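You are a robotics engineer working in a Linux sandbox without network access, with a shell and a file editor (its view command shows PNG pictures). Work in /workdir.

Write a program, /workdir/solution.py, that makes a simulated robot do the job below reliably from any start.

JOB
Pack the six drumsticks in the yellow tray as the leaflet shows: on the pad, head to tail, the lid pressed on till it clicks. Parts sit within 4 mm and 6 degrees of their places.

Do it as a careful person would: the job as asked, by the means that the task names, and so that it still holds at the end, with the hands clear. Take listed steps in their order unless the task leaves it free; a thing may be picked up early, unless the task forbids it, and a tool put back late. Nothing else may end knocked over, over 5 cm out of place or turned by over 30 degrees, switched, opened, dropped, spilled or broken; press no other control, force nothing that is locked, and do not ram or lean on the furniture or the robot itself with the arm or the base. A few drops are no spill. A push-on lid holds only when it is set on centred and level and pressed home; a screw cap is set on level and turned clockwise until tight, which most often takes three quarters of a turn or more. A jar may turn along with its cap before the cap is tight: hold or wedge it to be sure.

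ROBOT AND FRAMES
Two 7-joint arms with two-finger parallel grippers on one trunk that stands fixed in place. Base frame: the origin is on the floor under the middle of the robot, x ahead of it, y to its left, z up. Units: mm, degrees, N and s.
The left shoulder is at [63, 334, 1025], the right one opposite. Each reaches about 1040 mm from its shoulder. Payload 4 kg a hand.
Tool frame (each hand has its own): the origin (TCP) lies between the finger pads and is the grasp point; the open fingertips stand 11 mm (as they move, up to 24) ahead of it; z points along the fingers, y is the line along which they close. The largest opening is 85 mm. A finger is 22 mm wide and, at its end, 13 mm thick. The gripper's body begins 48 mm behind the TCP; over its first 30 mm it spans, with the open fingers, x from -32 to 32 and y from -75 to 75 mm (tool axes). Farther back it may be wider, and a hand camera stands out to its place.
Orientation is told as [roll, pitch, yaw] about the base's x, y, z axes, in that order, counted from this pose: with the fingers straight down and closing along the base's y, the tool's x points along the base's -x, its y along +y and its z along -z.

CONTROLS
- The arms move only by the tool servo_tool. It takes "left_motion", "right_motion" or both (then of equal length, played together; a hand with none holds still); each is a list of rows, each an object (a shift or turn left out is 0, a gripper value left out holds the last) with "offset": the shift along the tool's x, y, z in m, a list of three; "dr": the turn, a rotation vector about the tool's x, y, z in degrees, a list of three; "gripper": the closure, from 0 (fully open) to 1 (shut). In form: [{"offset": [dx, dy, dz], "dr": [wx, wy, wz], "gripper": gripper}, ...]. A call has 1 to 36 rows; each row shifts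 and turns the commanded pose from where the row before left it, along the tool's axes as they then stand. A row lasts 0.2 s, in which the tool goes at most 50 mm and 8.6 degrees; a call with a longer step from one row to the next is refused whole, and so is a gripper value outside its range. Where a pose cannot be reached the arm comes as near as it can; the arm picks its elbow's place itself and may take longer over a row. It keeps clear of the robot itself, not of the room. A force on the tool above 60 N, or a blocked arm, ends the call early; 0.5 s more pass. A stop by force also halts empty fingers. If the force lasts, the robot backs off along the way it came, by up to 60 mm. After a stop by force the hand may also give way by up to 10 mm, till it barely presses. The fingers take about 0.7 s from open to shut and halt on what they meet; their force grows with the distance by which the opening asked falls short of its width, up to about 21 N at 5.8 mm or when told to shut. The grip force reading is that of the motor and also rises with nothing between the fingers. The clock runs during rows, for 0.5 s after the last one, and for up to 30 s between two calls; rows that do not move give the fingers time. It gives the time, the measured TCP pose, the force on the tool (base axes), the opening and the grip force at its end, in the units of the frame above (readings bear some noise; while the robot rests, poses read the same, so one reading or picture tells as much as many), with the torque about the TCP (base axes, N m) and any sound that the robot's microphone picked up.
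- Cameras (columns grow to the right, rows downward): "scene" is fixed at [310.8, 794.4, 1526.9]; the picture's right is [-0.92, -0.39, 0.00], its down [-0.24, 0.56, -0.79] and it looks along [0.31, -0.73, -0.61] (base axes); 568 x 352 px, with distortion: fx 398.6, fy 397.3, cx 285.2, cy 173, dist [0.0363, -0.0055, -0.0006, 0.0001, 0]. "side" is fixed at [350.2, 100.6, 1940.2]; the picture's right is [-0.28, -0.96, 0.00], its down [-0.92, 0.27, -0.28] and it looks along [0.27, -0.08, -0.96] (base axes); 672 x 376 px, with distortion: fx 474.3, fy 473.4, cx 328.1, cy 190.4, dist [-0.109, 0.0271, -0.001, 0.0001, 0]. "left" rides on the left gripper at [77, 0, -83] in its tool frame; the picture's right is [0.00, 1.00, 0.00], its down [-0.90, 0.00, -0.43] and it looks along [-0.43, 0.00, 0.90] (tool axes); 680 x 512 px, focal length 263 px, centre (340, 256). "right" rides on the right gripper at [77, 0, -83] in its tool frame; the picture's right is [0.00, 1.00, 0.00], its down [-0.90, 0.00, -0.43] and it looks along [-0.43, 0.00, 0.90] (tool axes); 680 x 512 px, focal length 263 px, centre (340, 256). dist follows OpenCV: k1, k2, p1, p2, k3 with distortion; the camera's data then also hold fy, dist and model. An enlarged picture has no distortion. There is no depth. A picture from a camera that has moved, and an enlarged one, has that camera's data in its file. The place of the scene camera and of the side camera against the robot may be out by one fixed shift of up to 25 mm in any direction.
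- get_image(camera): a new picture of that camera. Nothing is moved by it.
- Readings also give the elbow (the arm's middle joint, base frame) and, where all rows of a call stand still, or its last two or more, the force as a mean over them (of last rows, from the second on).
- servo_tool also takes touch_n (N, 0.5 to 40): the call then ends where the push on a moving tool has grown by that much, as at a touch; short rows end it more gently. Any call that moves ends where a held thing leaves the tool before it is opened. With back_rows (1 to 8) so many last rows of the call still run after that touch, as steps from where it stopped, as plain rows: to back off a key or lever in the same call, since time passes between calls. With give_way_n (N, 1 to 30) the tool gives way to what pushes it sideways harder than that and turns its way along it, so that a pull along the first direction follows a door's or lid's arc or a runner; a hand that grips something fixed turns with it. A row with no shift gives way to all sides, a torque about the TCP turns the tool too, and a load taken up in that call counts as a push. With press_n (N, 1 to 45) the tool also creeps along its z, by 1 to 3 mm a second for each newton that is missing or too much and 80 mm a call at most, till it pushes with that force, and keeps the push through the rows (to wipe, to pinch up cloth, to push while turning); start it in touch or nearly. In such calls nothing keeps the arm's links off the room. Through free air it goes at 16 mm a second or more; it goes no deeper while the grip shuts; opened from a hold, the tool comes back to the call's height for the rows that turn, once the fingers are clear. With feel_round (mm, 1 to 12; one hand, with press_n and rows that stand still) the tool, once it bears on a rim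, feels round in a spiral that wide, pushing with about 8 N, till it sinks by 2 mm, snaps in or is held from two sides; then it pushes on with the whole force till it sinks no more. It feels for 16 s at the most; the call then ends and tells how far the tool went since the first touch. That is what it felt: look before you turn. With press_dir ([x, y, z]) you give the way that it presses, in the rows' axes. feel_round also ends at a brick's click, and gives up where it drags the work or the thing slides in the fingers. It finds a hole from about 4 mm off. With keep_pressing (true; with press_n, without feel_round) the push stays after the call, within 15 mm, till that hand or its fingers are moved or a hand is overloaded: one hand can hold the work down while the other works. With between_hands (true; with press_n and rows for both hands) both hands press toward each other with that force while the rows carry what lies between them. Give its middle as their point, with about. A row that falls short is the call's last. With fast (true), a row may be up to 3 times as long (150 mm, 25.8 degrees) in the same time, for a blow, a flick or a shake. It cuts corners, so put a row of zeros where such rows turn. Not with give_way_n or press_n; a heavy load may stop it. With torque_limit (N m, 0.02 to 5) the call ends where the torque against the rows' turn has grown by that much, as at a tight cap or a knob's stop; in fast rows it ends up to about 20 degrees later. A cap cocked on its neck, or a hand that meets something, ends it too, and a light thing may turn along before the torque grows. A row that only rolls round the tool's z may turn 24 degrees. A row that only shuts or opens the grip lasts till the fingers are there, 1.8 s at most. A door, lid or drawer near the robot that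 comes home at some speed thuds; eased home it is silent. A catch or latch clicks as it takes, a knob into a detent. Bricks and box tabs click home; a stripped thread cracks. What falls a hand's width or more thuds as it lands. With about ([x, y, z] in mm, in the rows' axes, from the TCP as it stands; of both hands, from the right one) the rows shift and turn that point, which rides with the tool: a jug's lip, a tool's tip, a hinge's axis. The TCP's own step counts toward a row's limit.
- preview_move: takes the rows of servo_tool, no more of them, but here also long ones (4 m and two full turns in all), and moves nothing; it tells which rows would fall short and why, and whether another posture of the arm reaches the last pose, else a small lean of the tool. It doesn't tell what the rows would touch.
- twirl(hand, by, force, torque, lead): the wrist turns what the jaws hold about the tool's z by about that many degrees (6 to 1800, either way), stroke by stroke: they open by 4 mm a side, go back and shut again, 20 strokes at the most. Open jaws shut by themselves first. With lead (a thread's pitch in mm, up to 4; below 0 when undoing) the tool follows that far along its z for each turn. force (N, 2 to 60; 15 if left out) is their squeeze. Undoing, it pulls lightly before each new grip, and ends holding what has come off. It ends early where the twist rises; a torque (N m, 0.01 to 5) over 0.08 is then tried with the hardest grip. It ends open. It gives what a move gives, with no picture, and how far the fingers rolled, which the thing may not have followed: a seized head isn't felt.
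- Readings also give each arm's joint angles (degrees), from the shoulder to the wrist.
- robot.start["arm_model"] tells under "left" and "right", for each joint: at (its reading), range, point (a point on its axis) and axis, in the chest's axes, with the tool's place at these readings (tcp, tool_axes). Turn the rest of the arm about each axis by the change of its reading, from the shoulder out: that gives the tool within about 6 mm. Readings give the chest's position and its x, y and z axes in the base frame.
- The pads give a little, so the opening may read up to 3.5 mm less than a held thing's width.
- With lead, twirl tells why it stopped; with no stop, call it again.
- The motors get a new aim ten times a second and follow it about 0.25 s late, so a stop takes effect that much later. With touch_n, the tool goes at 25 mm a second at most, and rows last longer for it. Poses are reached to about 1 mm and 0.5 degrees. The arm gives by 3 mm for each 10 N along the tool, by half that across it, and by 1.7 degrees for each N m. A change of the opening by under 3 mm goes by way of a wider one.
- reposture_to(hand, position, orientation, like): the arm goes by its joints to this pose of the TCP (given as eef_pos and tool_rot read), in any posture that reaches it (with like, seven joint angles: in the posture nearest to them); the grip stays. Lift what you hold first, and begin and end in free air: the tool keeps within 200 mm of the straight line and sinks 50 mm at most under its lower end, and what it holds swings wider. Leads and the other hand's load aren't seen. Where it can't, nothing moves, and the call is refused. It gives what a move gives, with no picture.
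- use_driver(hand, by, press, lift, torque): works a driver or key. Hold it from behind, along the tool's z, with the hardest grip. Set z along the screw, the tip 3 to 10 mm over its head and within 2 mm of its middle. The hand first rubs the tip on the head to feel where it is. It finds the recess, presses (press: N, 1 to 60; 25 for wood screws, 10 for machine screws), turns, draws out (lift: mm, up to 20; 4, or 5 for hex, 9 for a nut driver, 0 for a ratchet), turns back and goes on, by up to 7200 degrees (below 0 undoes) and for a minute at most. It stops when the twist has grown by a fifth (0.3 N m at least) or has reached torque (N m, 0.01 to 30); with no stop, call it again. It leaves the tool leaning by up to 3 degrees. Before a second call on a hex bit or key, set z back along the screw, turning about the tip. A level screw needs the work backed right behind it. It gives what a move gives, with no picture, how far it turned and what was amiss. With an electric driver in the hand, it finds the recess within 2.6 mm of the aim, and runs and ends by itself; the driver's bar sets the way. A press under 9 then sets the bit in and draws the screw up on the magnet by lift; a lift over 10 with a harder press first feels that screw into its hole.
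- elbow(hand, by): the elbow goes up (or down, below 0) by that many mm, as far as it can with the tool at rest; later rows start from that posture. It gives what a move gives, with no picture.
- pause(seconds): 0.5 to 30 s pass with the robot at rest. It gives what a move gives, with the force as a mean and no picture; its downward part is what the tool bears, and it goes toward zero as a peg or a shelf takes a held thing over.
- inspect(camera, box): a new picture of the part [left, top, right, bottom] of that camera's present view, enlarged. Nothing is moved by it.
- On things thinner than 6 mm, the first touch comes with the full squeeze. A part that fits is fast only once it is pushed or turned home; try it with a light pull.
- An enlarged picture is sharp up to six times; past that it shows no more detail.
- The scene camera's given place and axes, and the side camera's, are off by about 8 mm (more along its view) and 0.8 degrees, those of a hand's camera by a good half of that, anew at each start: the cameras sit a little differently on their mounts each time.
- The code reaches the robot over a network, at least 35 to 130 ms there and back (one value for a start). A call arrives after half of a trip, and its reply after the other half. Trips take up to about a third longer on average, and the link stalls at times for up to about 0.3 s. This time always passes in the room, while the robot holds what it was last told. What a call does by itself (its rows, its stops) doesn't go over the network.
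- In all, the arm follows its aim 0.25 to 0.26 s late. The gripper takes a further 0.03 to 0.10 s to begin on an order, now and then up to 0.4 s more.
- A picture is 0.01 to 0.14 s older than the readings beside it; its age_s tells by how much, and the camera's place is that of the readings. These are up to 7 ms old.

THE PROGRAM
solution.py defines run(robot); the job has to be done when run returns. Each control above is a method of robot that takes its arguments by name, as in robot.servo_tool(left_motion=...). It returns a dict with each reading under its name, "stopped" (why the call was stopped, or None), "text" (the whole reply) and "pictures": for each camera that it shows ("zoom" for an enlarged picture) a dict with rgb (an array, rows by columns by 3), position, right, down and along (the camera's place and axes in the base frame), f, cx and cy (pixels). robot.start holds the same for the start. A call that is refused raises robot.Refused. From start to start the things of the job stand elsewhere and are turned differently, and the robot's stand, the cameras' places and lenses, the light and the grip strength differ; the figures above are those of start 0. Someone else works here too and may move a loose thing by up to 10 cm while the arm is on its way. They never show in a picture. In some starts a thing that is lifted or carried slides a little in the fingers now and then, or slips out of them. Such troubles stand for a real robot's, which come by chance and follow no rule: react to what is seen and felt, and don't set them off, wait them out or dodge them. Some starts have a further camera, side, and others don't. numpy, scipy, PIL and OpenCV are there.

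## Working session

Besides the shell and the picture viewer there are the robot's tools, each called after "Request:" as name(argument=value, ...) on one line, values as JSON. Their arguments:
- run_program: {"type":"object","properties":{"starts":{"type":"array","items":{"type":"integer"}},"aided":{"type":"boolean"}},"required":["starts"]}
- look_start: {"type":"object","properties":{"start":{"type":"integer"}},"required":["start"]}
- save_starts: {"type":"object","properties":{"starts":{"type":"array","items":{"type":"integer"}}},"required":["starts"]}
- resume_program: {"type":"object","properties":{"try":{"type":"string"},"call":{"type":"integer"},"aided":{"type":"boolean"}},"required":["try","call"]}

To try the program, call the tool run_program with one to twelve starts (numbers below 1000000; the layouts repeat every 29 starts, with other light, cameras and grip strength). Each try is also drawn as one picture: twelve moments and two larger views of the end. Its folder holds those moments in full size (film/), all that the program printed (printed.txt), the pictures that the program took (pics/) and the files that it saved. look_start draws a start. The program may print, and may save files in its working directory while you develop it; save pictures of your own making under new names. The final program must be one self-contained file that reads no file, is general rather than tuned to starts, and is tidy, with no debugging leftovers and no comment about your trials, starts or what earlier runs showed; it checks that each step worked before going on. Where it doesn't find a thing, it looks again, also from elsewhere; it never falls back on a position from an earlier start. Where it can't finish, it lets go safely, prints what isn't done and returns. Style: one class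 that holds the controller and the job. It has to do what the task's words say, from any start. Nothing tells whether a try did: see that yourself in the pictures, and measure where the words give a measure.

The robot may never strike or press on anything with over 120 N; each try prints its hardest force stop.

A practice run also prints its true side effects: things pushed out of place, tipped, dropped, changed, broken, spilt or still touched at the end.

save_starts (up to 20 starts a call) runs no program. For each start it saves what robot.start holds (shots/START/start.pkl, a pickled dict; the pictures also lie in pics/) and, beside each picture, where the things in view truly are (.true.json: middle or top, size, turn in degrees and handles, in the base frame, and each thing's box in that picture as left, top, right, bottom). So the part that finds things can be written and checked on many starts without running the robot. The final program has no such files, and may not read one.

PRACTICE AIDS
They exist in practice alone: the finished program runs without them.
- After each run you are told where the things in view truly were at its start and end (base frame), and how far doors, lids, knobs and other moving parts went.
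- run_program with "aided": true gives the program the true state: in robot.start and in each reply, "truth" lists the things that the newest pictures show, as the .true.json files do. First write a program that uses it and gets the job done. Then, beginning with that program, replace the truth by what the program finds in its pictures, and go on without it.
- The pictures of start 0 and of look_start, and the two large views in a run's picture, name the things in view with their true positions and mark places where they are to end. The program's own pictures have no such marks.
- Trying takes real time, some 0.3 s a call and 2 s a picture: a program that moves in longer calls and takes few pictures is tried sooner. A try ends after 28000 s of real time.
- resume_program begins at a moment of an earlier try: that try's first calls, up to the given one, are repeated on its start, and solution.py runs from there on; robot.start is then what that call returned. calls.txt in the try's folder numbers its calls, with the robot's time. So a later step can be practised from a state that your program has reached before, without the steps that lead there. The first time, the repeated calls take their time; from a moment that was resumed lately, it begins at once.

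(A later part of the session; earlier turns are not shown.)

```bash
cd /workdir && sed -n 480,960p dev/sol.py
```

```text
            if kind == 'tray' and (eye - start) @ np.cross(along, UP) > 0:
                start[2] = top / 2
            stations = np.linspace(corner, length - corner, int(8 + length / 8))
            points.append(start + np.outer(stations, along))
            normals += [unit(np.cross(along, eye - start))] * len(stations)
            colours += [colour] * len(stations)
        return np.vstack(points), np.array(normals), np.array(colours)

    def trace(self, kind, pose, pictures, offsets):
        """For the outline's points in view: the edge strength at offsets across the outline,
        how a step of the pose shifts them, how exact they are and the tint inside them.
        Also the share in view."""
        traces, in_view = [], 0
        for picture in pictures:
            eye = (inv(pose) @ self.camera(picture))[:3, 3]
            points, normals, colours = self.outline(kind, eye)
            pixels = self.project(picture, moved(pose, points[:, None] + offsets[:, None] * normals[:, None]))
            clear = cv2.remap(picture.clear, pixels, None, cv2.INTER_LINEAR) > 0.99
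            shown = clear[:, len(offsets) // 2]
            if shown.mean() < 0.2:
                continue
            grain = norm(points - eye, axis=1) / picture.f
            blur = max(0.8 * np.median(grain) / TRACE_STEP, 1)
            values = cv2.remap(picture.channels, pixels, None, cv2.INTER_LINEAR, None, cv2.BORDER_REPLICATE)
            fall = -4 * blur * ndimage.gaussian_filter1d(values, blur, axis=1, order=1, mode='nearest')
            strength = (fall[..., :5] * colours[:, None]).max(2)
            slack = 0.3 + 0.7 * grain
            if kind == 'tray':
                # Shade inside the tray dims its yellow without paling it. Where the camera sees
                # a wall from outside, the outline may lie anywhere between its top and its foot.
                strength = np.minimum(strength, 500 * fall[..., 5])
                slack += 18 * np.maximum(-normals[:, 2], 0)
            strength = strength.clip(0) * clear
            levers = np.hstack([normals, np.radians(np.cross(points, normals))])
            tint = cv2.remap(picture.tints[kind], pixels[:, :1], None, cv2.INTER_LINEAR)[:, 0]
            traces.append((strength[shown], levers[shown], slack[shown], tint[shown]))
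            in_view = max(in_view, shown.mean())
        return [np.concatenate(column) for column in zip(*traces)], in_view

    def fit(self, kind, guess, pictures, spread):
        """The pose near the guess whose outline lies best on the pictures' edges, with the share
        of the outline that edges support and the weight of each of its degrees of freedom."""
        result = Record(pose=guess, support=0, in_view=0)
        for search in (1, 0.4, 0):
            middle = int((4 + 2 * search * (spread[:3].max() + spread[3:].max())) / TRACE_STEP)
            offsets = np.arange(-middle, middle + 1) * TRACE_STEP
            traces, in_view = self.trace(kind, result.pose, pictures, offsets)
            if not traces:
                return Record(pose=guess, support=0, in_view=0)
            strength, levers, slack, tint = traces
            peaks = strength >= ndimage.maximum_filter1d(strength, 5, axis=1)
            edges = peaks * strength ** 2 / (strength ** 2 + 12 ** 2)
            strayed = gap(guess, result.pose)
            step = self.best_step(edges, levers, search, strayed, spread) if search else np.zeros(6)
            for width in (3, 3, 2.5, 2, 2, 1.5, 1.5, 1.5):
                misses = (offsets - (levers @ step)[:, None]) / (width * slack[:, None])
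                pull = edges * np.exp(-0.5 * misses ** 2)
                weights = OUTLINE_TRUST[kind] * pull.max(1) / slack ** 2
                weight = levers.T @ (weights[:, None] * levers)
                step = np.linalg.solve(weight + np.diag(spread ** -2.0),
                                       levers.T @ (weights * offsets[pull.argmax(1)]) - strayed / spread ** 2)
            result = Record(pose=result.pose @ nudge(step), support=pull.max(1).mean(),
                            in_view=in_view, weight=weight)
        if kind in ('pad', 'drumstick'):
            result.support *= min(tint.mean() / 0.35, 1)
        return result

    def refit(self, kind, guess, pictures, spread, others=()):
        """Fits a thing that is most likely at the guess; other poses must fit clearly better."""
        best = self.fit(kind, guess, pictures, spread / 4)
        for starts, scale, enough in ((others, 0.4, 0.92), ((guess, *others), 1, 0.85), ((guess, *others), 2.5, 0.8)):
            if starts and best.support < enough:
                fit = max((self.fit(kind, start, pictures, spread * scale) for start in starts),
                          key=lambda fit: fit.support)
                best = fit if fit.support > best.support + 0.05 else best
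        return best

    def locate(self, kind, guess, pictures, spread=LYING):
        """Fits a lying part. A drumstick that lies about upright may have rolled a little."""
        base = self.upright(guess) if kind == 'drumstick' else guess
        if np.abs(slopes(base)).max() < 4:
            base = self.level(base)
        if kind != 'drumstick':
            return self.refit(kind, base, pictures, spread)
        first, *others = sorted(ROLLS, key=lambda angle: abs(wrap(angle - self.twist(guess))))
        others = [self.rolled(base, angle) for angle in others if max(abs(angle), abs(first)) < 45]
        return self.refit(kind, self.rolled(base, first), pictures, spread, others)

    @staticmethod
    def level(pose):
        return flat(*pose[:3, 3], heading(pose[:, 0]))

    @staticmethod
    def twist(pose):
        """The angle by which a drumstick lies rolled."""
        return np.degrees(np.arctan2(*(pose @ SPINE)[2, 1:3]))

    def rolled(self, pose, angle):
        """A drumstick's pose if it lay rolled by this angle. It lies higher on its narrow side."""
        now = self.twist(pose)
        rise = 5 * (np.sin(np.radians(angle)) ** 2 - np.sin(np.radians(now)) ** 2)
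        return raised(pose @ SPINE @ frame(rotation=turn((angle - now, 0, 0))) @ inv(SPINE), rise)

    def upright(self, pose):
        return self.rolled(pose, 0)

    def laid_flat(self, pose):
        """A drumstick's pose if it lay level and upright with its head where it is."""
        upright = self.upright(pose)
        level = self.level(upright)
        return frame((upright @ SPINE - level @ SPINE)[:3, 3]) @ level

    def best_step(self, edges, levers, search, strayed, spread):
        """Tries many steps of a pose, ever closer to the best, for the one that meets most edges."""
        points, middle = np.arange(len(edges)), edges.shape[1] // 2
        steps = np.zeros((1, 6))
        for scale in (1, 0.4, 0.2, 0.1):
            jitter = self.random.normal(size=(1200, 6)) * spread * search * scale
            steps = np.vstack([steps, np.resize(steps, jitter.shape) + jitter])
            width = max(middle * scale / 10, 2)
            field = ndimage.maximum_filter1d(edges, int(2 * width) | 1, axis=1)
            field = ndimage.gaussian_filter1d(field, width, axis=1)
            columns = np.rint(steps @ levers.T / TRACE_STEP + middle).astype(int).clip(0, 2 * middle)
            score = field[points, columns].mean(1) - 0.004 * (((strayed + steps) / spread) ** 2).sum(1)
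            steps = steps[np.argsort(-score)[:20]]
        return steps[0]

    def spot(self, kind, picture, height):
        """Scores and rough poses of the places where a thing standing at this height may be."""
        cell = 3
        points, _, colours = self.outline(kind, np.array([0, 0, 1e4]))
        if kind == 'lid':
            points = points[colours @ RED_EDGE > 0]
        points = points[np.argsort(heading(points - points.mean(0)))]
        xs, ys = np.meshgrid(np.arange(330, 1050, cell), np.arange(-810, 810, cell))
        ground = np.dstack([xs, ys, np.full(xs.shape, height + points[:, 2].mean())])
        view = cv2.remap(picture.tints[kind] * picture.clear, self.project(picture, ground), None, cv2.INTER_LINEAR)
        half = int(norm(points[:, :2], axis=1).max() / cell) + 5
        yaws, scores = np.arange(0, 360 if kind in ('drumstick', 'lid') else 180, 10), []
        for yaw in yaws:
            shape = np.zeros((2 * half + 1, 2 * half + 1), np.uint8)
            corners = moved(flat(0, 0, 0, yaw), points)[:, :2] / cell + half
            cv2.fillPoly(shape, [np.rint(corners).astype(np.int32)], 1)
            inside = shape - cv2.erode(shape, np.ones((15, 15)))
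            around = cv2.dilate(shape, np.ones((7, 7))) - shape
            scores.append(cv2.filter2D(view, -1, inside / inside.sum() - around / around.sum(),
                                       borderType=cv2.BORDER_CONSTANT))
        best, turned = np.max(scores, axis=0), np.argmax(scores, axis=0)
        peaks = (best >= ndimage.maximum_filter(best, 11)) & (best > 0.15)
        return [(score, flat(x, y, height, yaw))
                for score, x, y, yaw in zip(best[peaks], xs[peaks], ys[peaks], yaws[turned[peaks]])]

    def find(self, kind, pictures, heights, known=(), wanted=1):
        """Fits of up to so many things of this kind that aren't known yet, the surest first."""
        hints = [hint for picture, height in product(pictures, heights)
                 for hint in self.spot(kind, picture, height)
                 if self.room(hint[1], np.zeros((1, 3))) > 0]
        tried, fits, found = [], [], []
        for score, pose in sorted(hints, key=lambda hint: -hint[0]):
            plain = [fit.pose for fit in fits if fit.merit > 0.95]
            if len(tried) == 50 or len(plain) == wanted:
                break
            if self.among(pose, tried, 10) or self.among(pose, [*known, *plain], 20):
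                continue
            tried.append(pose)
            fit = self.fit(kind, pose, pictures, ROUGH)
            if kind != 'tray' and self.sure(fit, 0.45) and not self.among(fit.pose, [*known, *plain], 25):
                fit = self.locate(kind, fit.pose, pictures, FALLEN)
            if self.sure(fit, 0.7) and not self.among(fit.pose, [*known, *plain], 25):
                fit.merit = fit.support * min(fit.in_view / 0.8, 1) + score / 4
                fits.append(fit)
        for fit in sorted(fits, key=lambda fit: -fit.merit):
            if not self.among(fit.pose, [other.pose for other in found], 25):
                found.append(fit)
        return found[:wanted]

    @staticmethod
    def among(pose, poses, distance):
        """Whether one of the poses lies near this one and along the same line."""
        return any(norm((pose - other) @ (0, 0, 15, 1)) < distance and abs(pose[:, 0] @ other[:, 0]) > 0.95
                   for other in poses)

    @staticmethod
    def sure(fit, support=0.55):
        return fit.support > support and fit.in_view > 0.45

    def find_leaflet(self, pictures):
        """Finds the plane of the leaflet's face by matching its print between pictures."""
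        sift, rays, cloud = cv2.SIFT_create(2000), [], [np.zeros((0, 3))]
        for picture in pictures:
            grey = picture.rgb.mean(2).astype(np.uint8)
            marks, looks = sift.detectAndCompute(grey, picture.clear.astype(np.uint8))
            pixels = (cv2.KeyPoint_convert(marks) - picture.centre) / picture.f
            camera = self.camera(picture)
            rays.append((camera[:3, 3], unit(np.c_[pixels, np.ones(len(marks))] @ camera[:3, :3].T), looks))
        for (eye, ways, looks), (other_eye, other_ways, other_looks) in zip(rays, rays[1:]):
            pairs = np.array([(best.queryIdx, best.trainIdx)
                              for best, second in cv2.BFMatcher().knnMatch(looks, other_looks, k=2)
                              if best.distance < 0.8 * second.distance], int).reshape(-1, 2)
            a, b = ways[pairs[:, 0]], other_ways[pairs[:, 1]]
            across = np.cross(a, b)
            depth = (np.cross(other_eye - eye, b) * across).sum(1) / ((across ** 2).sum(1) + 1e-9)
            meet = (np.abs(unit(across) @ (other_eye - eye)) < 5) & (depth > 150) & (depth < 900)
            cloud.append(eye + depth[meet, None] * a[meet])
        cloud = np.vstack(cloud)
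        cloud = cloud[cloud[:, 2] > self.counter + 20]
        if len(cloud) < 20:
            return False
        trios = cloud[self.random.integers(len(cloud), size=(2000, 3))]
        normals = unit(np.cross(trios[:, 1] - trios[:, 0], trios[:, 2] - trios[:, 0]))
        on_plane = np.abs(np.einsum('tpi,ti->tp', cloud - trios[:, :1], normals)) < 4
        face = cloud[on_plane[np.argmax(on_plane.sum(1) * (np.abs(normals[:, 0]) > 0.6))]]
        if len(face) < 15:
            return False
        axes = np.linalg.svd(face - face.mean(0), full_matrices=False)[2].T
        self.leaflet = frame(face.mean(0), axes * -np.sign(axes[0, 2]))
        return True

    # ------------------------------------------------------------------- knowing the scene

    def sweep(self):
        """Pictures of the counter from a row of stations, which differ from sweep to sweep."""
        x, y, z = ((450, 0, 1130), (500, 70, 1080), (410, -60, 1160))[self.surveys % 3]
        self.surveys += 1
        pictures = []
        for hand, side in SIDES.items():
            self.make_way(hand)
            for station in (400, 230, 60)[::side]:
                self.travel(hand, frame((x + 60, side * (station + y), z), pointing(180, (0, -35))))
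                pictures.append(self.look(hand))
        return pictures

    def vantages(self, hand, pose, size):
        """Tool poses from which the hand's camera sees the whole of a box from above."""
        count = 6000
        x, y, z = np.divide(size, (2, 2, 1))
        eyes = moved(pose, self.random.uniform((15 - x, 10 - y, 190), (x - 15, y - 10, 300), (count, 3)))
        axes = pointing(self.random.uniform(-180, 180, count), self.random.uniform(-35, 35, (count, 2)))
        poses = frame(eyes - axes @ CAMERA[:3, 3], axes)
        corners = moved(inv(poses @ CAMERA) @ pose, box((-x, x), (-y, y), (z,)))
        right, down = np.moveaxis(corners[..., :2] / corners[..., 2:], -1, 0)
        framed = ((np.abs(right) < 1.15) & (down > -0.85) & (down < 0.3)).all(1) & ((down < 0.1).sum(1) > 2)
        return poses[framed & (self.effort(hand, poses) < 7) & (poses[:, 2, 3] > self.counter + 115)]

    def views(self, hand, pose, size, count=2):
        """Pictures of a box from above, one after the other and each from somewhere else."""
        poses = self.vantages(hand, pose, size)
        if len(poses) < 5:
            hand = self.other(hand)
            poses = self.vantages(hand, pose, size)
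        eyes = (poses @ CAMERA)[:, :3, 3]
        costs = norm(eyes - pose[:3, 3] - 170 * UP, axis=1)
        for _ in range(min(count, len(poses))):
            self.make_way(hand)
            best = np.argmin(costs + np.abs(self.posture(hand, poses).roll - self.roll(hand)) / 2)
            costs += 3 * np.maximum(90 - norm((eyes - eyes[best])[:, :2], axis=1), 0)
            self.travel(hand, poses[best])
            yield self.look(hand)

    def calibrate(self, hand):
        """Finds how the camera sits on its mount, by views of the tray from many sides."""
        self.make_way(hand)
        poses = self.vantages(hand, self.tray, TRAY)
        if len(poses) < 6:
            return False
        traits = np.hstack([poses[:, :3, :3].reshape(-1, 9), poses[:, :3, 3] / 150])
        chosen = [0]
        for _ in range(6):
            chosen.append(norm(traits[:, None] - traits[chosen], axis=2).min(1).argmax())
        poses = poses[chosen[1:]]
        views = []
        for pose in poses[np.argsort(self.posture(hand, poses).roll)]:
            self.travel(hand, pose)
            picture = self.look(hand)
            fit = self.fit('tray', self.tray, [picture], np.array([8, 8, 8, 1, 1, 2]))
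            if not self.sure(fit, 0.8):
                fit = max([fit] + self.find('tray', [picture], COUNTER_HEIGHTS), key=lambda fit: fit.support)
            if not self.sure(fit, 0.8):
                continue
            if not near(fit.pose, self.tray, 30, 6):
                views.clear()
            self.tray = flat(*fit.pose[:3, 3], heading(fit.pose[:, 0]))
            views.append((picture.given, inv(self.camera(picture)) @ fit.pose,
                          np.linalg.cholesky(fit.weight + 1e-6 * np.eye(6)).T))
        if len(views) < 5:
            return False

        def misfit(values):
            mount, tray = nudge(values[:6]), flat(*values[6:])
            return np.concatenate([root @ gap(given @ mount @ seen, tray) for given, seen, root in views]
                                  + [values[:6] / (8, 8, 8, 1, 1, 1)])

        best = least_squares(misfit, np.r_[np.zeros(6), self.tray[:3, 3], heading(self.tray[:, 0])])
        if norm(best.fun) > 15:
            return False
        self.mount[hand], self.tray = nudge(best.x[:6]), flat(*best.x[6:])
        self.counter = self.tray[2, 3]
        return True

    def track_tray(self, picture, seek=True):
        """Measures the tray anew; if it isn't where it was, seeks it in the whole picture."""
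        fit = self.refit('tray', self.tray, [picture], STANDING)
        if seek and not self.sure(fit, 0.65):
            fit = max([fit] + self.find('tray', [picture], [self.counter]), key=lambda fit: fit.support)
        if fit.support < 0.5:
            return False
        step = gap(self.tray, self.standing(fit.pose))
        if not seek or norm(step) < 5:
            step *= np.diag(fit.weight) > 4     # only the directions that the picture shows well
        self.tray = self.tray @ nudge(step)
        return True

    def standing(self, tray):
        """The tray's pose on the counter, with the same end called its front as before."""
        before = heading(self.tray[:, 0])
        return flat(*tray[:2, 3], self.counter, before + wrap(2 * (heading(tray[:, 0]) - before)) / 2)

    def places(self, kind):
        return [self.tray @ STEPS[index].place for index in self.packed if STEPS[index].kind == kind]

    def take_stock(self, kind, pictures, heights=(8,)):
        """Brings the list of loose parts up to date, as far as the pictures show them."""
        seen, unseen, wanted = [], [], len(self.open_steps(kind))
        for pose in self.loose[kind]:
            fit = self.locate(kind, pose, pictures)
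            if fit.in_view < 0.7:
                unseen.append(pose)
            elif self.sure(fit, 0.7) and not self.among(fit.pose, seen + self.places(kind), 20):
                seen.append(fit.pose)
        known = seen + [pose for pose in unseen if not self.among(pose, seen, 25)]
        if len(known) < wanted:
            fits = self.find(kind, pictures, self.counter + np.array(heights),
                             known + self.places(kind), wanted - len(known))
            known += [fit.pose for fit in fits]
        self.loose[kind] = known[:wanted]

    def seek(self, hand, kind, point):
        """Looks for a part that fell or went missing near this point."""
        pictures = list(self.views(hand, flat(*point[:2], self.counter, 0), (170, 170, 30)))
        self.take_stock(kind, pictures, FALLEN_HEIGHTS)

    def survey(self, kind):
        """Looks over the whole counter for the tray and the loose parts of one kind."""
        pictures = self.sweep()
        for fit in self.find('tray', pictures, [self.counter]):
            if not near(fit.pose, self.tray, 5):
                self.tray = self.standing(fit.pose)
        self.take_stock(kind, pictures, heights=(4, 24))

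    def get_bearings(self):
        """Finds the tray and the leaflet, calibrates both cameras and finds the parts."""
        for _ in range(3):
            pictures = self.sweep()
            trays = [fit for picture in pictures for fit in self.find('tray', [picture], COUNTER_HEIGHTS)]
            if not trays:
                continue
            tray = max(trays, key=lambda fit: fit.support * fit.in_view).pose
            self.tray, self.counter = flat(*tray[:3, 3], heading(tray[:, 0])), tray[2, 3]
            if not self.find_leaflet(pictures):
                continue
            seen = {}
            for hand in ('right', 'left'):
                if self.calibrate(hand) or self.calibrate(hand):
                    seen[hand] = self.tray[:3, 3]
            if len(seen) == 2:
                apart = seen['left'] - seen['right']
                self.shift['right'] = apart if norm(apart) < 4 else apart * UP
                self.find_leaflet(pictures)
                for kind in PARTS:
                    self.take_stock(kind, pictures)
                self.examined = [self.upright(pose) for pose in self.loose['drumstick']]
                return True
        return False

    def refind(self, kind, pose, picture):
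        """Measures a loose part anew and puts the list right; None if it isn't there."""
        self.loose[kind] = others = [other for other in self.loose[kind] if other is not pose]
        fit = self.locate(kind, pose, [picture])
        if self.sure(fit, 0.6) and not self.among(fit.pose, others + self.places(kind), 20):
            others.append(fit.pose)
            return fit.pose
        self.take_stock(kind, [picture])
        self.lost_at = pose[:3, 3]
        return None

    def examine(self, hand, pose):
        """Views a drumstick from above and from both sides to tell how it lies rolled."""
        sides = (self.laid_flat(pose) @ frame((0, y, 0)) for y in (120, 0, -120))
        pictures = [picture for side in sides for picture in self.views(hand, side, (150, 290, 36), 1)]
        fits = (self.fit('drumstick', self.rolled(pose, angle), pictures, ROLLED) for angle in ROLLS)
        best = max(fits, key=lambda fit: fit.support)
        self.loose['drumstick'] = [other for other in self.loose['drumstick'] if other is not pose]
        if self.sure(best) or best.in_view < 0.45:
            self.examined.append(best.pose if self.sure(best) else pose)
            self.loose['drumstick'].append(self.examined[-1])
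        else:
            self.take_stock('drumstick', pictures, FALLEN_HEIGHTS)

    def examine_moved(self, hand):
        for _ in STEPS:
            doubtful = [pose for pose in self.loose['drumstick']
                        if not any(near(pose, other, 8, 12) for other in self.examined)]
            if doubtful:
                self.examine(hand, doubtful[0])

    def review(self, hand):
        """Looks into the tray and notes which of the parts put there sit in their places."""
        indices = [index for index in range(min(self.begun, len(STEPS) - 1)) if index or self.begun == 1]
        pictures, fits = [], {}
        for picture in self.views(hand, self.tray, TRAY):
            before = self.tray
            if not self.track_tray(picture):
                continue
            pictures = pictures + [picture] if near(before, self.tray, 2) else [picture]
            fits = {index: self.locate(STEPS[index].kind, self.tray @ STEPS[index].place, pictures)
                    for index in indices}
            if all(self.in_place(index, fit) for index, fit in fits.items()):
                break
        self.packed -= set(fits)
        self.packed |= {index for index, fit in fits.items() if self.in_place(index, fit)}
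        for index, fit in fits.items():
            kind = STEPS[index].kind
            if self.sure(fit, 0.5 if index in self.packed else 0.65):
                self.loose[kind] = [pose for pose in self.loose[kind] if not self.among(pose, [fit.pose], 20)]
                if not self.among(fit.pose, self.places(kind), 15):
                    self.loose[kind].append(fit.pose)
        return bool(pictures)

    def in_place(self, index, fit):
        kind, place = STEPS[index].kind, self.tray @ STEPS[index].place
        return (self.sure(fit, 0.5) and near(place, fit.pose, *PARTS[kind].tolerance)
                and (kind != 'pad' or self.jut(fit.pose, place).max() < PLAY - 0.4))

    # ---------------------------------------------------------------------------- planning

    def open_steps(self, kind):
        return [index for index, step in enumerate(STEPS) if step.kind == kind and index not in self.packed]

    def things(self, but=None):
        """The kinds and poses of the tray and of all parts but one."""
        return [('tray', self.tray), *(('drumstick', pose) for pose in self.places('drumstick')),
                *((kind, pose) for kind in PARTS for pose in self.loose[kind] if pose is not but)]

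    def relief(self, things):
        """A function that gives the height of these things, or of the counter, at points."""
        def cells(points):
            return tuple(np.moveaxis((points[..., :2] / 2 + (0, 450)).clip(0, 899).astype(int), -1, 0))

        points = np.vstack([moved(pose, SURFACES[kind]) for kind, pose in things])
        heights = np.full((900, 900), self.counter)
        np.maximum.at(heights, cells(points), points[:, 2])
        heights = cv2.dilate(heights, np.ones((3, 3)))
        return lambda points: heights[cells(points)]

    def surroundings(self, kind, pose):
        """The relief of what lies round a part and of the ground under a drumstick."""
        ground = [('ground', self.laid_flat(pose))] if kind == 'drumstick' and self.lies_flat(pose) else []
        return self.relief(self.things(but=pose) + ground)

    def overlaps(self, kind, pose, relief, share=0.1):
        """Whether, seen from above, more than this share of a part lies over the relief's things."""
        return (relief(moved(pose, SURFACES[kind])) > self.counter).mean() > share

    def over_tray(self, kind, pose):
        return self.overlaps(kind, pose, self.relief([('tray', self.tray)]), 0.05)

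    @staticmethod
    def headroom(tools, opening, relief, sweep=0):
        """How much higher the tool must be for its fingers to clear the relief, also if each
        closes by a further sweep."""
        finger = np.vstack([box((-9, -3, 3, 9), np.arange(1 - sweep, 10, 4), (0, -10, -20)), (0, 38, -50)])
        finger += (0, opening / 2, fingertip(opening))
        points = moved(tools, np.vstack([finger, finger * (1, -1, 1)]))
        return (relief(points) - points[..., 2]).max(-1).clip(0)

    def wall_room(self, kind, tools):
        """How much higher the tool must be for its fingers not to pinch the tray's wall."""
        return self.headroom(tools, PARTS[kind].width, self.relief([('tray', self.tray)]), sweep=8)

    @staticmethod
    def grasps(kind):
```

```bash
cd /workdir && sed -n 960,1430p dev/sol.py
```

```text
    def grasps(kind):
        """The tool's poses in a part's frame that hold it, and what each costs."""
        part = PARTS[kind]
        choices = [(*hold, flip, pitch, roll) for hold in part.holds
                   for flip, pitch, roll in box((0, 180), part.pitches, part.rolls)]
        holds, (flip, pitch, roll) = np.array(choices)[:, :3], np.array(choices)[:, 3:].T
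        axes = pointing(flip, np.c_[roll, pitch])
        uphill = np.clip(20 * axes[:, 2, :1], -6, 6) * axes[..., 0]
        positions = holds + uphill - (fingertip(part.width) - part.bite) * axes[..., 2]
        costs = norm(holds - part.holds[0], axis=1) / 2
        if kind == 'drumstick':
            # The camera sees it best from over its head, unless the head then hides the knob.
            costs += np.where(flip, 4, 3 * np.maximum(-pitch - 10, 0))
        return frame(positions, axes), costs

    def options(self, kind, pose, targets, extra=0):
        """The best ways in which one hand can carry a part from this pose to one of the targets."""
        grasps, costs = self.grasps(kind)
        jobs = []
        for hand, target, way in product(SIDES, targets, (0,) if kind == 'drumstick' else (0, 180)):
            target = target @ flat(0, 0, 0, way)
            stops = np.array([raised(end, height) @ grasps for end in (pose, target) for height in (0, LIFT)])
            pitch, roll = np.moveaxis(slopes(stops), -1, 0)
            totals = (costs + extra + (np.abs(pitch) + np.abs(roll) + 0.15 * roll ** 2).mean(0)
                      + self.effort(hand, stops).max(0) + 4 * (hand in self.parked))
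            jobs += [new_job(kind, hand, pose, grasps[best], target, totals[best])
                     for best in np.argsort(totals)[:4] if np.isfinite(totals[best])]
        return jobs

    def least_cost(self, kind, pose, target):
        return min([job.cost for job in self.options(kind, pose, [target])], default=np.inf)

    def jobs(self, kind, pose, targets, shape=None):
        """The options for a part, counting what lies beside it and the grasps that failed before.
        With a shape, the part is handled as if that were its pose, and keeps its tilt against it."""
        shape = pose if shape is None else shape
        part, tools, tilt = PARTS[kind], shape @ self.grasps(kind)[0], inv(shape) @ pose
        relief, wall = self.surroundings(kind, pose), self.wall_room(kind, tools)
        lift = np.max([wall, *(self.headroom(tools, gape, relief) for gape in (part.width, part.opening))], axis=0)
        extra = np.where(wall > part.spare + 3, np.inf, 2 * lift + 100 * (lift > part.spare + 1))
        for miss in self.misses:
            apart = norm(tools[:, :3, 3] - miss[:3, 3], axis=1)
            extra += 60 * (apart < 40 if kind == 'pad' else (apart < 12) & (tools[:, :3, 2] @ miss[:3, 2] > 0.99))
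        return [changed(job, pose=pose, grasp=inv(tilt) @ job.grasp, target=job.target @ tilt)
                for job in self.options(kind, shape, targets, extra)]

    def lies_flat(self, pose):
        upright = self.upright(pose)
        return abs(slopes(upright)[0]) < 5 and upright[2, 3] < self.counter + TRAY_FLOOR + 5

    def free_rests(self, kind, pose=None):
        """The places outside the tray where a part can be put down, with room to take it again."""
        rests, margins = list(self.rests[kind]), [0]
        if kind == 'drumstick':
            if pose is not None and self.lies_flat(pose):
                rests.append(self.laid_flat(pose))
            rests, margins = rests + [rest @ flat(0, 0, 0, 180) for rest in rests], [-28, 0, 28]
        relief = self.relief(self.things(but=pose))
        return [rest for rest in rests if (pose is None or not near(rest, pose, 15, 15))
                and not any(self.overlaps(kind, rest @ frame((0, y, 0)), relief, 0.01) for y in margins)]

    def set_aside(self, kind, pose, rests=None):
        """The options for putting a part down at a rest: righted as far as may be, or as it lies."""
        rests = rests or self.free_rests(kind, pose)
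        if kind != 'drumstick' or pose[2, 2] > 0.99:
            return self.jobs(kind, pose, rests)
        back = np.clip(self.twist(pose), -RIGHTING, RIGHTING)
        return (self.jobs(kind, pose, rests, self.rolled(pose, back))
                + [changed(job, cost=job.cost + max(4 * abs(back) - 30, 90))
                   for job in self.jobs(kind, pose, rests, self.laid_flat(pose))])

    def on_floor(self, pose):
        return flat(*pose[:2, 3], self.counter + TRAY_FLOOR, heading(pose[:, 0]))

    @staticmethod
    def jut(pose, place):
        """How far each end of the pad sticks out of a place, sideways or lengthways."""
        ends = np.outer((-1, 1), (PAD[0] / 2, 0, 0))
        return (np.abs(moved(inv(place) @ pose, ends)) - np.abs(ends))[:, :2].max(1)

    @staticmethod
    def standing_on(point, yaw, lean):
        """The tool's pose with its fingertips at this point, on either side of it."""
        return frame(point, turn((0, 0, yaw)) @ pointing(0, (0, lean))) @ frame((0, 0, -fingertip(STRADDLE)))

    def slides(self, pose, target, along=None):
        """The options for sliding the pad: under the fingertips or, this far along it, between them."""
        jobs = []
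        for hand, yaw, lean in product(SIDES, (0, 180), range(-20, 21, 5)):
            if along is None:
                way, grasp = 'under', self.standing_on(PAD[2] * UP, yaw + 90, lean)
            else:
                way, grasp = 'between', self.standing_on((along, 0, 0), yaw, lean)
            cost = abs(lean) + self.effort(hand, target @ grasp) + 4 * (hand in self.parked)
            jobs.append(new_job('pad', hand, pose, grasp, target, cost, sliding=way))
        return jobs

    def slides_home(self, pose, target):
        """The options for the pad inside the tray, where it lies too flat to be lifted: it goes
        between the fingertips where it sticks out of its recess and they have room beside it."""
        target = min((target @ flat(0, 0, 0, way) for way in (0, 180)), key=lambda end: norm(gap(pose, end)))
        out = self.jut(pose, target) > PLAY
        along = 60 * (out @ (-1, 1))
        tool = self.on_floor(pose) @ self.standing_on((along, 0, 0), 0, 0)
        between = out.any() and self.headroom(tool, STRADDLE, self.relief([('tray', self.tray)])) < 3
        return [changed(job, place=inv(self.tray) @ target)
                for job in self.slides(pose, target, along if between else None)]

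    def slides_clear(self, pose):
        """The options for drawing the pad away from what leaves the fingers no room beside it."""
        relief = self.relief(self.things(but=pose))
        ends = [frame(side * 25 * self.level(pose)[:3, 1]) @ pose for side in (1, -1)]
        end = min(ends, key=lambda end: (relief(moved(end, SURFACES['pad'])).mean(), norm((end - self.tray)[:2, 3])))
        return self.slides(pose, end)

    def routes_in(self, kind, pose, target):
        """The options for getting a part to the target: at once, or by way of a rest, as a
        drumstick must go that lies rolled or out of easy reach or must be gripped aslant."""
        rolled = kind == 'drumstick' and abs(self.twist(pose)) > 15
        jobs = [changed(job, place=inv(self.tray) @ job.target) for job in self.jobs(kind, pose, [target])
                if not rolled and abs(slopes(job.grasp)[1]) < 17]
        cost = min([job.cost for job in jobs], default=np.inf)
        if kind == 'pad' and cost > self.least_cost(kind, pose, target) + 55:
            return jobs + self.slides_clear(pose)
        if cost > RELAY:
            for rest in self.free_rests(kind, pose):
                onward = RELAY + min(self.least_cost(kind, rest, target), 200 if rolled else np.inf)
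                jobs += [changed(job, cost=job.cost + onward) for job in self.set_aside(kind, pose, [rest])]
        return jobs

    def choose(self, index):
        """The next job: clearing what is in the step's way, else the easiest for the step that
        also leaves easy parts for the steps after it."""
        step = STEPS[index]
        target, poses = self.tray @ step.place, self.loose[step.kind]
        strays = [(kind, pose) for kind in PARTS for pose in self.loose[kind] if self.over_tray(kind, pose)]
        for kind, pose in sorted(strays, key=lambda stray: -stray[1][2, 3]):
            if kind != step.kind or kind == 'lid' or kind == 'drumstick' and not self.lies_flat(pose):
                return self.best(self.set_aside(kind, pose))
            if kind == 'pad' and pose[2, 3] < self.counter + TRAY_FLOOR + 3 and norm(slopes(pose)) < 7:
                return self.best(self.slides_home(pose, target))
        slot = self.relief([(step.kind, target)])
        in_the_way = [pose for kind, pose in strays if self.overlaps(kind, pose, slot)]
        if len(in_the_way) > 1:
            return self.best(self.set_aside(step.kind, max(in_the_way, key=lambda pose: norm(gap(pose, target)))))
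        later = [self.tray @ STEPS[other].place for other in self.open_steps(step.kind) if other != index]
        table = np.reshape([min(self.least_cost(step.kind, self.level(pose), place), 2 * RELAY)
                            for pose in poses for place in later], (len(poses), len(later)))
        jobs = []
        for row, pose in enumerate(poses):
            if not in_the_way or pose is in_the_way[0]:
                others = np.delete(table, row, axis=0)
                ahead = others[linear_sum_assignment(others)].sum()
                jobs += [changed(job, cost=job.cost + ahead) for job in self.routes_in(step.kind, pose, target)]
        return self.best(jobs)

    def best(self, jobs):
        """The cheapest job that the arm can follow, if need be after easing its posture."""
        jobs = sorted((job for job in jobs if np.isfinite(job.cost)), key=lambda job: job.cost)
        for job in jobs[:6]:
            if self.rehearse(job):
                return job
        for hand in SIDES:
            self.park(hand)
        return next((job for job in jobs[:30] if self.rehearse(job)), None)

    def rehearse(self, job):
        """Asks the arm whether it can follow the whole job from its present posture."""
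        hand = job.hand
        self.make_way(hand)
        start, take, give = self.tool(hand), job.pose @ job.grasp, job.target @ job.grasp
        over = raised(take, LIFT)
        fetch = self.route(hand, start, self.roll(hand), over, None)
        carry = self.route(hand, over, self.posture(hand, over).roll, raised(give, LIFT),
                           Record(kind=job.kind, held=inv(job.grasp)))
        return self.can_follow(hand, [*fetch[::-5][::-1], take, over, *carry[::-4][::-1], give])

    def reach_for(self, job, pose):
        """The tool's pose for taking a part: the job's grasp, or higher where things lie beside it."""
        part, tool = PARTS[job.kind], pose @ job.grasp
        lift = self.headroom(tool, part.width, self.surroundings(job.kind, pose))
        return raised(tool, min(max(lift, self.wall_room(job.kind, tool)), part.spare))

    def target(self, job):
        return job.target if job.place is None else self.tray @ job.place

    def aim(self, job):
        """The tool's pose for letting go: the part level in its place, or as level as the arm
        allows, and no higher than the fingers need."""
        size, target = PARTS[job.kind].size, self.target(job)
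        tilts = box(np.arange(-6, 7, 1.5), np.arange(-15, 16, 1.5), (0,))
        lifts = np.abs(np.radians(tilts[:, :2])) @ (size[1] / 2, size[0] / 2) + 0.5
        tools = target @ frame(np.outer(lifts, UP), turn(tilts)) @ inv(self.load.held)
        excess = np.maximum(self.strain(job.hand, raised(tools, CLOSE)) - 1.1, 0) * 30
        tool = tools[np.argmin(lifts + 10 * (excess + np.maximum(4 - self.room(tools), 0)))]
        drop = self.headroom(tool, self.opening(job.hand) + 2, self.relief(self.things()))
        return frame(drop * (UP + DRIFT * (job.kind == 'drumstick') * target[:3, 0])) @ tool

    def over(self, hand, tool):
        """The pose LIFT over a tool pose, leant outwards a little if the arm is too short for it."""
        outwards = np.cross(unit((tool[:3, 3] - SHOULDER * (1, SIDES[hand], 1)) * (1, 1, 0)), UP)
        poses = frame(tool[:3, 3] + LIFT * UP, turn(np.outer(np.arange(9), outwards)) @ tool[:3, :3])
        return poses[np.argmin(np.maximum(self.posture(hand, poses).span, 728))]

    # ---------------------------------------------------------------------------- handling

    def withdraw(self, hand):
        self.glide(hand, self.over(hand, self.tool(hand)))

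    def pick(self, job):
        """Takes the part and lifts it. False if it wasn't there or couldn't be gripped."""
        hand, kind, part = job.hand, job.kind, PARTS[job.kind]
        self.grip(hand, part.opening)
        if not self.travel(hand, self.over(hand, job.pose @ job.grasp)):
            self.misses.append(job.pose @ job.grasp)
            self.park(hand)
            return False
        pose = self.refind(kind, job.pose, self.look(hand))
        if pose is None or not near(pose, job.pose, 12, 10):
            return False
        tool = self.reach_for(job, pose)
        if self.glide(hand, raised(tool, 30), touch_n=5):
            self.settle(hand, tool)
        pose = self.refind(kind, pose, self.look(hand))
        leeway = (8, 4, 4, 7, 7, 7)
        if pose is not None and norm(gap(self.tool(hand), self.reach_for(job, pose)) / leeway) < 1:
            self.grip(hand, part.width - SQUEEZE)
            if self.fills_fingers(hand, kind):
                self.loose[kind] = [other for other in self.loose[kind] if other is not pose]
                self.load = Record(kind=kind, held=inv(self.tool(hand)) @ pose)
                self.examined = [other for other in self.examined if not self.among(other, [pose], 20)]
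                job.pose = pose
                self.note_rest(kind, pose)
            else:
                self.grip(hand, part.opening)
        if self.load is None:
            self.misses.append(tool)
        self.withdraw(hand)
        return self.load is not None

    def note_rest(self, kind, pose):
        """Keeps the place from which a part is taken, if parts can be put down there again."""
        rest = self.laid_flat(pose) if kind == 'drumstick' else self.level(pose)
        fit = self.lies_flat(pose) if kind == 'drumstick' else not self.rests[kind]
        if fit and not self.among(rest, self.rests[kind], 20):
            self.rests[kind].append(rest)

    def fills_fingers(self, hand, kind):
        return abs(self.opening(hand) - PARTS[kind].width) < SQUEEZE - 2.5

    def holding(self, hand):
        """Whether the part is still in the fingers; if not, notes where it was lost."""
        if self.load and self.opening(hand) < PARTS[self.load.kind].width - SQUEEZE + 2:
            self.grip(hand, PARTS[self.load.kind].width + 5)
            self.lost_at, self.load = (self.tool(hand) @ self.load.held)[:3, 3], None
        return self.load is not None

    def check_load(self, job, seek=False):
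        """Measures, in one picture, how the part sits in the fingers and where the tray is."""
        hand, kind = job.hand, job.kind
        if not self.holding(hand):
            return False
        picture = self.look(hand)
        fit = self.refit(kind, self.tool(hand) @ self.load.held, [picture], HELD)
        if not self.sure(fit, 0.5):
            return False
        self.load.held = inv(self.tool(hand)) @ fit.pose
        self.cover(picture, moved(fit.pose, self.outline(kind, (inv(fit.pose) @ self.camera(picture))[:3, 3])[0]))
        return job.place is None or self.track_tray(picture, seek)

    def lower(self, job):
        """Brings the part down to where it is let go, aiming anew on the way."""
        hand = job.hand
        if not self.glide(hand, raised(self.aim(job), 40), touch_n=5):
            return False
        for height in (CLOSE,) if job.kind == 'lid' else (CLOSE, 0):
            for _ in range(3):
                free = self.settle(hand, raised(self.aim(job), height), touch=3)
                if not self.check_load(job):
                    return False
                goal = raised(self.aim(job), height)
                if not near(self.tool(hand), goal, 5, 6) or height and not free:
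                    return False
                if not free or near(self.tool(hand), goal, 1.2, 1.5):
                    break
        return True

    def press(self, job):
        """Sets the lid on the tray and presses it till it clicks."""
        hand, seat = job.hand, self.aim(job)
        self.clicked = False
        self.glide(hand, raised(seat, -5), stride=2, touch_n=4)
        if not self.holding(hand) or not near(self.tool(hand), seat, 4):
            return False
        still = {f'{hand}_motion': [{}] * 8, 'press_dir': (-self.tool(hand)[2, :3]).tolist()}
        for force in (22, 30, 38):
            if not self.clicked:
                self.call('servo_tool', press_n=force, **still)
        self.call('servo_tool', press_n=1, **still)
        return self.clicked

    def let_go(self, hand):
        """Opens the fingers and lifts the hand; gives the pose in which the part was left."""
        pose = self.tool(hand) @ self.load.held
        self.grip(hand, self.opening(hand) + 9)
        self.load = None
        self.withdraw(hand)
        return pose

    def deliver(self, job):
        """Puts the held part in its place in the tray. False if it slipped out or doesn't go in."""
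        hand = job.hand
        for _ in range(3):
            if not self.holding(hand):
                break
            self.travel(hand, self.over(hand, self.aim(job)))
            if self.check_load(job, seek=True) and near(self.tool(hand), raised(self.aim(job), LIFT), 15, 15):
                if self.lower(job) and (job.kind != 'lid' or self.press(job)):
                    self.let_go(hand)
                    return True
                self.withdraw(hand)
        return False

    def set_down(self, job):
        """Sets what the hand still holds down at the job's target, going by touch."""
        hand = job.hand
        if self.holding(hand):
            self.travel(hand, self.over(hand, self.aim(job)))
        self.check_load(job)
        if self.holding(hand):
            tool = self.aim(job)
            if self.glide(hand, raised(tool, CLOSE), touch_n=4):
                self.glide(hand, raised(tool, -8), stride=2, touch_n=2.5)
        if self.holding(hand):
            pose = self.let_go(hand)
            if job.kind == 'drumstick':
                pose = self.rolled(self.laid_flat(pose), self.twist(pose))
            self.refind(job.kind, pose, self.look(hand))

    def put_back(self, job):
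        """Sets down a part that doesn't go in: where it came from, at a rest or, if the arm
        reaches none of these, right under the hand."""
        hand = job.hand
        if not self.holding(hand):
            return
        below = self.level(self.tool(hand) @ self.load.held)
        below[2, 3] = self.counter
        for target in (job.pose, *self.free_rests(job.kind), below):
            back = changed(job, target=target, place=None)
            give = self.aim(back)
            way = self.route(hand, self.tool(hand), self.roll(hand), self.over(hand, give), self.load)
            if self.room(give) > 0 and self.can_follow(hand, [*way[::-2][::-1], give]):
                break
        self.set_down(back)

    def slide(self, job):
        """Sets the fingertips down by touch, beside the pad or on it, and slides it."""
        def stand(pose):
            return (pose if job.sliding == 'under' else self.on_floor(pose)) @ job.grasp

        hand = job.hand
        self.grip(hand, STRADDLE)
        if not self.travel(hand, self.over(hand, stand(job.pose))):
            self.park(hand)
            return
        picture = self.look(hand)
        pose = self.refind('pad', job.pose, picture)
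        if pose is None or not near(pose, job.pose, 6, 10) or job.place is not None and not self.track_tray(picture):
            return
        if self.settle(hand, raised(stand(pose), 9), touch=3):
            self.glide(hand, raised(stand(pose), -5), stride=1, touch_n=1.5)
        shift = self.on_floor(self.target(job)) @ inv(self.on_floor(pose))
        if job.sliding == 'under':
            self.glide(hand, shift @ self.tool(hand), stride=1, press_n=3)
        elif near(self.tool(hand), stand(pose), 6.5):
            tool = raised(self.tool(hand), fingertip(PAD[1]) - fingertip(STRADDLE) + 0.6)
            self.glide(hand, tool)
            self.grip(hand, PAD[1] - 4)
            self.glide(hand, raised(tool, 1.3))
            self.glide(hand, shift @ raised(tool, 1.3), stride=2)
            self.grip(hand, STRADDLE)
        self.withdraw(hand)
        self.loose['pad'], self.misses, self.doubts = [], [], 0
        if job.place is None:
            self.refind('pad', shift @ pose, self.look(hand))

    # ----------------------------------------------------------------------------- the job

    def missing(self, kind):
        return len(self.loose[kind]) < len(self.open_steps(kind))

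    def forget(self, kind, pose):
        """Strikes a part off the list, so that it is sought afresh."""
        self.loose[kind] = [other for other in self.loose[kind] if not self.among(other, [pose], 30)]
        self.lost_at, self.doubts = pose[:3, 3], 0

    def carry_out(self, job, index):
        """Does one job and looks at what came of it."""
        self.job, self.lost_at = job, None
        self.doubts += 1
        if job.sliding:
            self.begun = max(self.begun, 1)
            self.slide(job)
        elif self.pick(job):
            self.doubts = 0
            if job.place is None:
                self.set_down(job)
            else:
                self.begun = max(self.begun, index + 1)
                if self.deliver(job) and job.kind == 'lid':
                    self.packed.add(index)
                    return
                self.put_back(job)
        if self.doubts > 1 and self.lost_at is None:
            self.forget(job.kind, job.pose)
        if self.lost_at is not None and self.missing(job.kind):
            self.seek(job.hand, job.kind, self.lost_at)
        touched = [job.pose[:3, 3], self.tool(job.hand)[:3, 3]] + [self.lost_at] * (self.lost_at is not None)
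        covered = any(self.over_tray('lid', lid) for lid in self.loose['lid'])
        if not covered and min(norm((point - self.tray[:3, 3])[:2]) for point in touched) < 220:
            if not self.review(job.hand):
                self.survey(job.kind)
                self.review(job.hand)

    def pack(self):
        """Works through the leaflet's steps; returns what stood in the way, or None."""
        if not self.get_bearings():
            return 'the tray or the leaflet could not be measured'
        hand, searches, tries = 'right', 0, 0
        while len(self.packed) < len(STEPS):
            index = min(set(range(len(STEPS))) - self.packed)
            kind = STEPS[index].kind
            if tries == 60:
                return 'too many tries failed'
            self.examine_moved(hand)
            job = None if self.missing(kind) and searches < 2 else self.choose(index)
            if job:
                hand, searches, tries = job.hand, 0, tries + 1
                self.carry_out(job, index)
                continue
            if searches == 5:
                return f'a {kind} is missing or out of reach'
            if searches % 2:
                self.survey(kind)
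            else:
                self.review(hand)
                self.seek(hand, kind, self.tray[:3, 3])
            searches += 1
        return None

    def run(self):
        try:
            trouble = self.pack()
        except self.robot.Refused as refusal:
            trouble = f'a move was refused ({refusal})'
        if self.load:
            self.put_back(self.job)
        for hand in sorted(SIDES, key=self.opening):
            self.park(hand)
        if trouble:
            left = [STEPS[index].kind for index in range(len(STEPS)) if index not in self.packed]
            print(f'Not finished: {trouble}. Still to do: {", ".join(left)}.')
        else:
            print('Six drumsticks are packed on the pad and the lid has clicked.')


def run(robot):
    Packer(robot).run()
```

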